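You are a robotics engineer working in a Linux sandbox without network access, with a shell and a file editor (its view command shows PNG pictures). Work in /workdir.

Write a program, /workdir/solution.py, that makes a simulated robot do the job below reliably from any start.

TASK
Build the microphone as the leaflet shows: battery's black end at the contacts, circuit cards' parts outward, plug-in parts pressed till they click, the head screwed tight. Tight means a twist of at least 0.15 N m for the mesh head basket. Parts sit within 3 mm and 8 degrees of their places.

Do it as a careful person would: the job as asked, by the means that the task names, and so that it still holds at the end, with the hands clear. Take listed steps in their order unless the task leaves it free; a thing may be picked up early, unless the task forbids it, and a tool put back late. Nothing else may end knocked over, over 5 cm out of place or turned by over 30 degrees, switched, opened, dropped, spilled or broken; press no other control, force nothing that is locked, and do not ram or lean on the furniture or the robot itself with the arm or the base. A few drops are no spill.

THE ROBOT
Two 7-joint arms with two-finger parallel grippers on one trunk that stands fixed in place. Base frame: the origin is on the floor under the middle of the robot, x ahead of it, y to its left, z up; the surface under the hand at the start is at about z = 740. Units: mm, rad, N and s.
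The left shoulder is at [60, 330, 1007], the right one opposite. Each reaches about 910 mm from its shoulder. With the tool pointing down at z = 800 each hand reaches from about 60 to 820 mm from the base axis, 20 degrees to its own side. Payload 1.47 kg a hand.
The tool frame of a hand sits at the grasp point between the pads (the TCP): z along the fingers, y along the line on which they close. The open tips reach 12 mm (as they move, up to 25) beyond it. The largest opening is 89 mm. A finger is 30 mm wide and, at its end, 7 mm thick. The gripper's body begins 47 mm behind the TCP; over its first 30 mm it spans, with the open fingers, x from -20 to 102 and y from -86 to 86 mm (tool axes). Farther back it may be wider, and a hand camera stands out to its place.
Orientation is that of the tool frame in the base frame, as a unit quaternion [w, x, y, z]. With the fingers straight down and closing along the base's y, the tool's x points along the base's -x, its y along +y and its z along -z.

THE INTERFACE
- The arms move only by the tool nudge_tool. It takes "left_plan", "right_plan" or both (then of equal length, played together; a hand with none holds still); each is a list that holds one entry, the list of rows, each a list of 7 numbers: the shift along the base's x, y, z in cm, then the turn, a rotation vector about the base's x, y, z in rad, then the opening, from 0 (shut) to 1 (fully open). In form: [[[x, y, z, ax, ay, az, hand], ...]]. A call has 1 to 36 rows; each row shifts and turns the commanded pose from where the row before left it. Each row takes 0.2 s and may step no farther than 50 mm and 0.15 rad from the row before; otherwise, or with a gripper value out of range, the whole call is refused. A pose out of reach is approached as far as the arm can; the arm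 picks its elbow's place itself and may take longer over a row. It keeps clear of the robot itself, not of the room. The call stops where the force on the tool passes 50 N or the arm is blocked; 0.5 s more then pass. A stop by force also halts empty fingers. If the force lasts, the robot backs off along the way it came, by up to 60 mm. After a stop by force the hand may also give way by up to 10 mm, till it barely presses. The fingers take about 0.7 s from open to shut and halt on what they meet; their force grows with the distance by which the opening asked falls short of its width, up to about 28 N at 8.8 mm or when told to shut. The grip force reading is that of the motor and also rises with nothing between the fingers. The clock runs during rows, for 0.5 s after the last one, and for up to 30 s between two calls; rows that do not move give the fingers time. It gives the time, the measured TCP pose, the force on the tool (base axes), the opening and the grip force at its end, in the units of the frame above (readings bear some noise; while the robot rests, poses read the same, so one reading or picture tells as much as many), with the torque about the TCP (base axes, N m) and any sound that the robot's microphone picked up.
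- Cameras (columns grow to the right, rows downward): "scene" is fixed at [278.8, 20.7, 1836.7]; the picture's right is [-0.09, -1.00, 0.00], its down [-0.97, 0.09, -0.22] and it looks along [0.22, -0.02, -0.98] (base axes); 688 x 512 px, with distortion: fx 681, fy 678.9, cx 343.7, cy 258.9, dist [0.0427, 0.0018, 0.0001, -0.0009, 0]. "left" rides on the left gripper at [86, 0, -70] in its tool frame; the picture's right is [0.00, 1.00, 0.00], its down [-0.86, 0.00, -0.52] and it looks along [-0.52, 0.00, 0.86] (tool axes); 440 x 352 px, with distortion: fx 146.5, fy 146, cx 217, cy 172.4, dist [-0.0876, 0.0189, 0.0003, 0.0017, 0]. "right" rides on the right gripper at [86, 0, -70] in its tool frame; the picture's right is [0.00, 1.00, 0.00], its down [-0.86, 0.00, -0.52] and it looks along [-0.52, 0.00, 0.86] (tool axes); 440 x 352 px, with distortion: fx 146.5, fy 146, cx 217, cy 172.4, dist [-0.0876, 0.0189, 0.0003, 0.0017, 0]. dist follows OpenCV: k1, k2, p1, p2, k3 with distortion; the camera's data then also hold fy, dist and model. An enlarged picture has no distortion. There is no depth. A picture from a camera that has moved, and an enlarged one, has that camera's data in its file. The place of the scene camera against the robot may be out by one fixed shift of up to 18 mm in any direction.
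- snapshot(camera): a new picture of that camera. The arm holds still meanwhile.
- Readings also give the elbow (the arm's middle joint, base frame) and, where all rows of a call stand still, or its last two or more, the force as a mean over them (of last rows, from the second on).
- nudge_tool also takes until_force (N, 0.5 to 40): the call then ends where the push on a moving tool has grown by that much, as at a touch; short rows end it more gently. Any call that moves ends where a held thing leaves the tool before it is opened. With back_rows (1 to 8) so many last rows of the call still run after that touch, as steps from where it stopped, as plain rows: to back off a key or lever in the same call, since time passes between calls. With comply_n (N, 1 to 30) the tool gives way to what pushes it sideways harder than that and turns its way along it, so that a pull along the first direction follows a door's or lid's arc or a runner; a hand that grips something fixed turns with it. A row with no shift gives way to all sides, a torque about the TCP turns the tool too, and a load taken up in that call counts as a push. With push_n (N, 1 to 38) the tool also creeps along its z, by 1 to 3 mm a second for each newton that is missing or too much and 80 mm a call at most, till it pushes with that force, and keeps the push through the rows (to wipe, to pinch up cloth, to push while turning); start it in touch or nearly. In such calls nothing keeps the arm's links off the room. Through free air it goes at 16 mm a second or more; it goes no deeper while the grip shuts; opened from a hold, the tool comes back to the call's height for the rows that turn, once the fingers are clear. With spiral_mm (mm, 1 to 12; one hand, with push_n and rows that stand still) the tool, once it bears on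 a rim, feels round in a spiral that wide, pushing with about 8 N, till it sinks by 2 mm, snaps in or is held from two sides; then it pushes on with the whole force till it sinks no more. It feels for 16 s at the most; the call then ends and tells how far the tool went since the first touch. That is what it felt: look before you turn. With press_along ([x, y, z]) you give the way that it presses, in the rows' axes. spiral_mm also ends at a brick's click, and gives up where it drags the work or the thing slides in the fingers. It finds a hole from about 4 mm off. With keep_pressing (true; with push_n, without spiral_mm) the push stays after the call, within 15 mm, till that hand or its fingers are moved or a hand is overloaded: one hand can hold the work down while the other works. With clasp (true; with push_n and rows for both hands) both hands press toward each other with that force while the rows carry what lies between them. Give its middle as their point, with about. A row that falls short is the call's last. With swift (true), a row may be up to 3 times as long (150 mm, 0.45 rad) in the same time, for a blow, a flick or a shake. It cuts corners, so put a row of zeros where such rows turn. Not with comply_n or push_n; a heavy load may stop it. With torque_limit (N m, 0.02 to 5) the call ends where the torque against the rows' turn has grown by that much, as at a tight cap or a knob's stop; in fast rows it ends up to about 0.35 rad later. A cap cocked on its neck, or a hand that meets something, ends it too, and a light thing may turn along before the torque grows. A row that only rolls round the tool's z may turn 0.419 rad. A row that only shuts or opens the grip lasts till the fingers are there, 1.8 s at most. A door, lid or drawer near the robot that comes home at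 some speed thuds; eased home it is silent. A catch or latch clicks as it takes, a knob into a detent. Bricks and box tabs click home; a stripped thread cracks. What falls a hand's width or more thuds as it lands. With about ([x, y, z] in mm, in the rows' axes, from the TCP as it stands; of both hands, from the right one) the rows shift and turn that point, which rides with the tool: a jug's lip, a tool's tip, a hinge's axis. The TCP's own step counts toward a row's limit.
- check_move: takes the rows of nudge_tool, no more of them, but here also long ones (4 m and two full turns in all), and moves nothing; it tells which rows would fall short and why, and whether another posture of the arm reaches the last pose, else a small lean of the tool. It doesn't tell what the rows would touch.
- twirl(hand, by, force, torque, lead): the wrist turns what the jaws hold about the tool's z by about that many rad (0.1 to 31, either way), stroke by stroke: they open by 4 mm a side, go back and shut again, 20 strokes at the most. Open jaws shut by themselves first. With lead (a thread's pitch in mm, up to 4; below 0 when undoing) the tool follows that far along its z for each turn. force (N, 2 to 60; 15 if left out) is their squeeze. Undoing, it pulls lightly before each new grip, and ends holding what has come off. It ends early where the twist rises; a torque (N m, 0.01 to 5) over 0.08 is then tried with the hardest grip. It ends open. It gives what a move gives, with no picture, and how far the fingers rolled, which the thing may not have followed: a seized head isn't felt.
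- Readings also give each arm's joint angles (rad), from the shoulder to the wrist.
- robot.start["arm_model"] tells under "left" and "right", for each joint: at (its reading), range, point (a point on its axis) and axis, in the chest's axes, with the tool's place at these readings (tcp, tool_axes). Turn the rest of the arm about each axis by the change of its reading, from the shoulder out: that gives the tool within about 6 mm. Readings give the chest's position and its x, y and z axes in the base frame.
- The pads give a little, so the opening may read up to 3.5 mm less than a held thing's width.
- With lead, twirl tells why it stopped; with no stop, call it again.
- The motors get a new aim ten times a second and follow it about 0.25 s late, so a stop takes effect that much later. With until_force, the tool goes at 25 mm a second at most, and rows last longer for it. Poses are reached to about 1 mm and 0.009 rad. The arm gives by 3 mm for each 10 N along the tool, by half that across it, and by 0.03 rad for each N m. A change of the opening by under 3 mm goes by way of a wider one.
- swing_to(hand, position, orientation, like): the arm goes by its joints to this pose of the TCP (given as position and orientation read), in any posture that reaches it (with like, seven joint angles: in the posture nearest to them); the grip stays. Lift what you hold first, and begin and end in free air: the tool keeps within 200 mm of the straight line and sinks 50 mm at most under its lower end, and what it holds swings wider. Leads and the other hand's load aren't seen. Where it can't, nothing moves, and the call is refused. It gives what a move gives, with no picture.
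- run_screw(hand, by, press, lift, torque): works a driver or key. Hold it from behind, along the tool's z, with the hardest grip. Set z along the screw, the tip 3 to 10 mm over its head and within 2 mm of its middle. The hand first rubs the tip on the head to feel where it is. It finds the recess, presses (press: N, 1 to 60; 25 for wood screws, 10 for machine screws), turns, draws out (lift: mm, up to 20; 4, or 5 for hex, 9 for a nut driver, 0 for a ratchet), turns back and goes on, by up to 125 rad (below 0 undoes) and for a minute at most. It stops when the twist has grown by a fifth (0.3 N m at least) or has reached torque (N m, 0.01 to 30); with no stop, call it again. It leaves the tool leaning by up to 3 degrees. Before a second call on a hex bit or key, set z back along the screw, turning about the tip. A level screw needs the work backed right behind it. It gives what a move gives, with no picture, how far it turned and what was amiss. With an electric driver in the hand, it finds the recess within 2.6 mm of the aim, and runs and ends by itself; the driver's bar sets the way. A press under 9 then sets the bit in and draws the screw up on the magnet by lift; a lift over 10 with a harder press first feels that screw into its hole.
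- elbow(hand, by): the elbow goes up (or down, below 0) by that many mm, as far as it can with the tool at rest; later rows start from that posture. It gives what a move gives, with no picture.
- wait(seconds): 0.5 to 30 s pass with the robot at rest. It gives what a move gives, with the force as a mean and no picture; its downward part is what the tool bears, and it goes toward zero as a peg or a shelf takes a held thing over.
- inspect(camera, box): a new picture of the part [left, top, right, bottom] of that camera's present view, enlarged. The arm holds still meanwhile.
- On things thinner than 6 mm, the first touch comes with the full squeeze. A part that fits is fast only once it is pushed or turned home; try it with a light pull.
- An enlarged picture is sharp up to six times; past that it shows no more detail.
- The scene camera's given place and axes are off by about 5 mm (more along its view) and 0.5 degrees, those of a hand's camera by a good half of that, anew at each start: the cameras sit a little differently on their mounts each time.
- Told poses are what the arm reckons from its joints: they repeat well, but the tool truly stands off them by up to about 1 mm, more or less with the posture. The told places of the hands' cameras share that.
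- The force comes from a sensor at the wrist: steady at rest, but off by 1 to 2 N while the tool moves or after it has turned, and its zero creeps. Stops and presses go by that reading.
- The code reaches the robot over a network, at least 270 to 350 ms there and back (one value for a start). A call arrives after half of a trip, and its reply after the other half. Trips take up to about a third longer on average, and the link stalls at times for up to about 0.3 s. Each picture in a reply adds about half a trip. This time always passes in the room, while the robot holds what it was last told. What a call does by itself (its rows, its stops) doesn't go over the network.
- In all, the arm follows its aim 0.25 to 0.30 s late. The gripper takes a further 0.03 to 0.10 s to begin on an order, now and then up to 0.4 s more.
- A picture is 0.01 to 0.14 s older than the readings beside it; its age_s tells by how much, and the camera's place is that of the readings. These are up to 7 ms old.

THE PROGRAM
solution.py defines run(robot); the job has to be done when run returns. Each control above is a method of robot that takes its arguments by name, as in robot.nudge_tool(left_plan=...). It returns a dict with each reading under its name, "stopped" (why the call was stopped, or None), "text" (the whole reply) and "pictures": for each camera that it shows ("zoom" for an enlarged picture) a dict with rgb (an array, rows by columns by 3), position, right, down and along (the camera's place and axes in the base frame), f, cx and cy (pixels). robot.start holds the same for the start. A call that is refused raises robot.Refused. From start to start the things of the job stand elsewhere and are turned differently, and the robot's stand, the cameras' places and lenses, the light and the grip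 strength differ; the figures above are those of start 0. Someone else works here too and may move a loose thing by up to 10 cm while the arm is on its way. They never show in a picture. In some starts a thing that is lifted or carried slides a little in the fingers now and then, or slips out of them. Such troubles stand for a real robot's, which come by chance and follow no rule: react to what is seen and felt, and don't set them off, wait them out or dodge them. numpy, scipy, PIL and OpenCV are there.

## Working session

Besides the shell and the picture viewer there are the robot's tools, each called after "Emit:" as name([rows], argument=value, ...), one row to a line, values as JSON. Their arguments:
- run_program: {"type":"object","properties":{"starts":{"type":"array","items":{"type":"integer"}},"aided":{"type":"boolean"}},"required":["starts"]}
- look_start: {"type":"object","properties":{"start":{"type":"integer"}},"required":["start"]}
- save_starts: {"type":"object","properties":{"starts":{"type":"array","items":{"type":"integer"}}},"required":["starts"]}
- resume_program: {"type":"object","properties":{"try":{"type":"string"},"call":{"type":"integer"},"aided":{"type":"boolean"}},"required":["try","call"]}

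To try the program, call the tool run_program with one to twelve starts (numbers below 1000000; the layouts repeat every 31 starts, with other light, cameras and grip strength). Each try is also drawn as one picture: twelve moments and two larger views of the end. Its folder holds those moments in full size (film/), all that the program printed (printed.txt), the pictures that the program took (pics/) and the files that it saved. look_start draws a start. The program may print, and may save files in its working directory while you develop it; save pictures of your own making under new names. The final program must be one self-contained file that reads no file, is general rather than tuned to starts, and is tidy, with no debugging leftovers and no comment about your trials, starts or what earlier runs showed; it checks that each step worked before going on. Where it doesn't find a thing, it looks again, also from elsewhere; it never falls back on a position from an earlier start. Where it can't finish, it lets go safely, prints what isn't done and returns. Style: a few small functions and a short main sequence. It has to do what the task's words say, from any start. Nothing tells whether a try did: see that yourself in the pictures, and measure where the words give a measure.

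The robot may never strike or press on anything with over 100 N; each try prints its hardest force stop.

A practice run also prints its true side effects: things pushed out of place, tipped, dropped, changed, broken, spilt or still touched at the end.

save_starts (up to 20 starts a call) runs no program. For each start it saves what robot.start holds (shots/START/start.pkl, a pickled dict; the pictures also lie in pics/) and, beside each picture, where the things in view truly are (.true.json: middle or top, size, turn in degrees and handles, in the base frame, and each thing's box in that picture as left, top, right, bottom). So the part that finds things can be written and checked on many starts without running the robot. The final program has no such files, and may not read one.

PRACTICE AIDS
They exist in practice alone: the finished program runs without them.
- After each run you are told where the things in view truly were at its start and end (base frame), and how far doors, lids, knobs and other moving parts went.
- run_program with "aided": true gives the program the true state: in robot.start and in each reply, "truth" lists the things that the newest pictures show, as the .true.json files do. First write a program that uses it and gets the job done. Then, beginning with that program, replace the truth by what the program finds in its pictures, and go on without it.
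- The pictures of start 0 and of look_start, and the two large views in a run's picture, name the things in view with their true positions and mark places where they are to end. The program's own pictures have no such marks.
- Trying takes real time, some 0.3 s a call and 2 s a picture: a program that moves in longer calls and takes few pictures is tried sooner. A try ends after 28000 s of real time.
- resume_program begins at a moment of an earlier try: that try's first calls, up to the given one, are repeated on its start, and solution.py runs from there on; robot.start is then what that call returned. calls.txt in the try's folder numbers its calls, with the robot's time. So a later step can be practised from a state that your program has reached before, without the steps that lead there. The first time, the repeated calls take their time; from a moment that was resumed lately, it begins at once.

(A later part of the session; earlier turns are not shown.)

View /workdir/view/hidden_040.png

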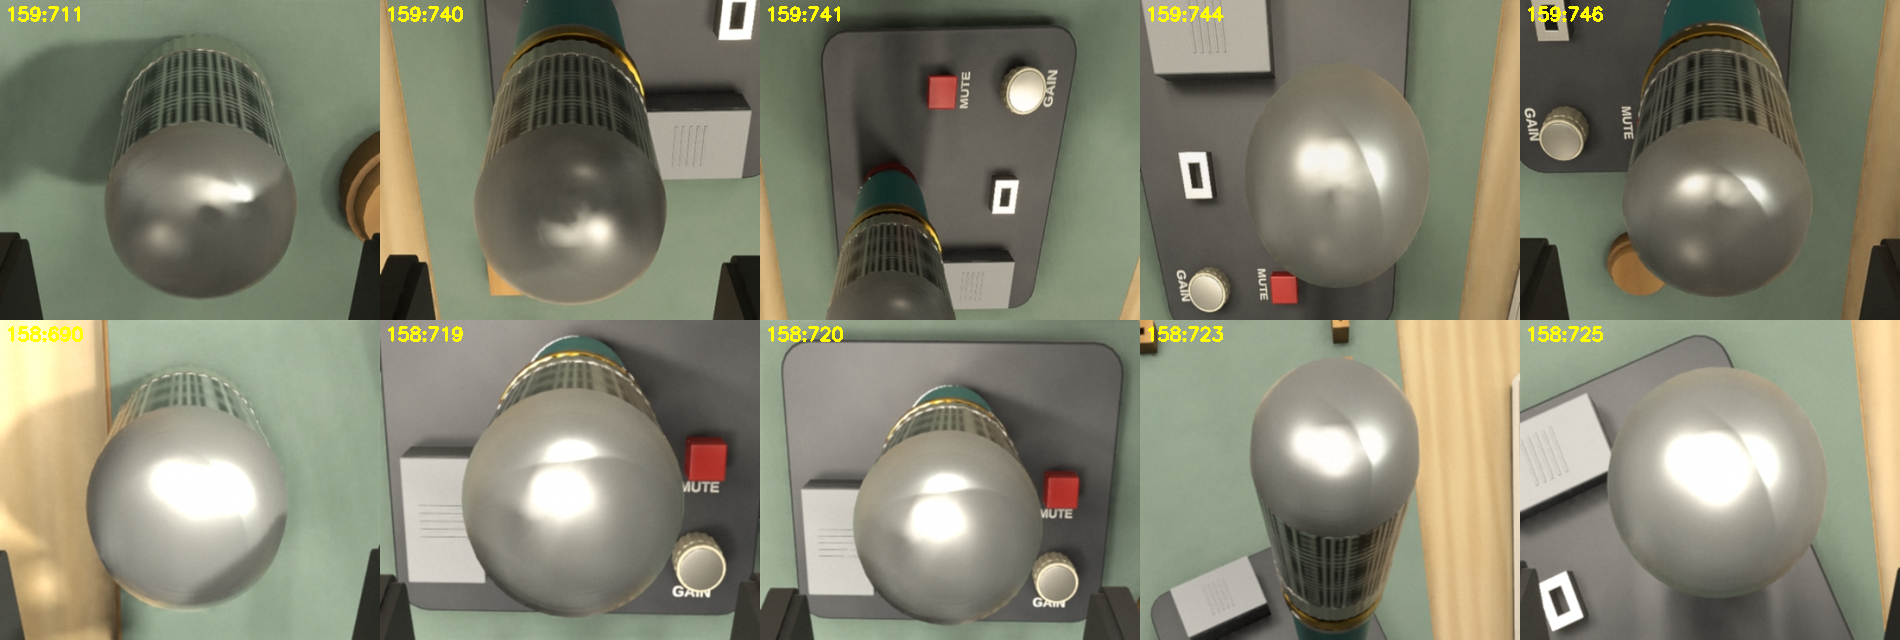

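```bash
cd /workdir && timeout 60 python3 - <<'E'
import cv2, numpy as np
rows=[]
for s,ns in ((159,(705,706,718,719,722,723)),(158,(684,685,698,699,701,702))):
    ims=[]
    for n in ns:
        im=cv2.imread(f'runs/040_start{s}/pics/{n}_zoom.png'); im=cv2.resize(im,(330,300),interpolation=cv2.INTER_AREA)
        cv2.putText(im,f'{s}:{n}',(5,20),0,.6,(0,255,255),2); ims.append(im)
    rows.append(np.hstack(ims))
cv2.imwrite('view/hidden_040b.png',np.vstack(rows))
E
```

```text
(no output)
```

View /workdir/view/hidden_040b.png

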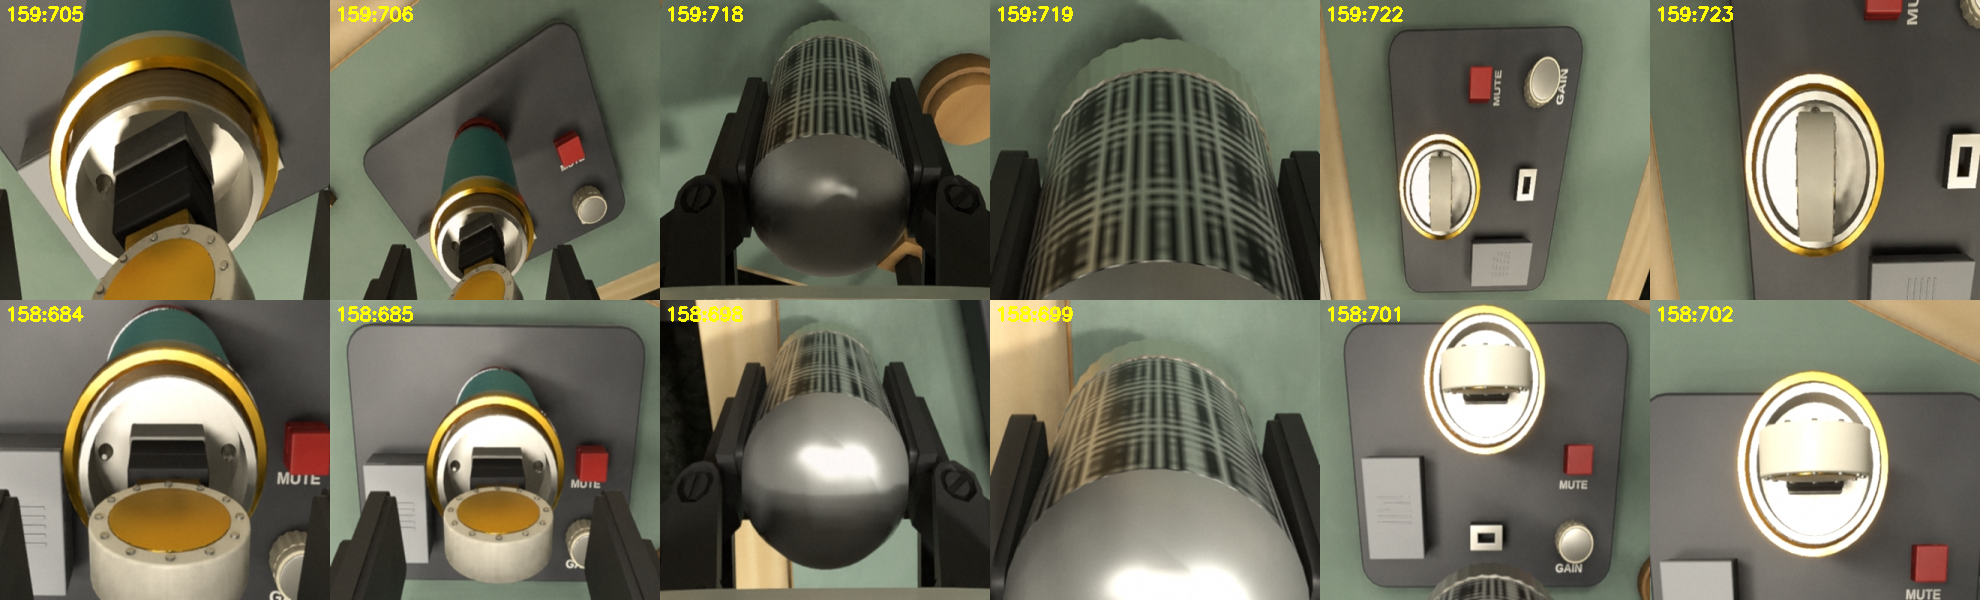

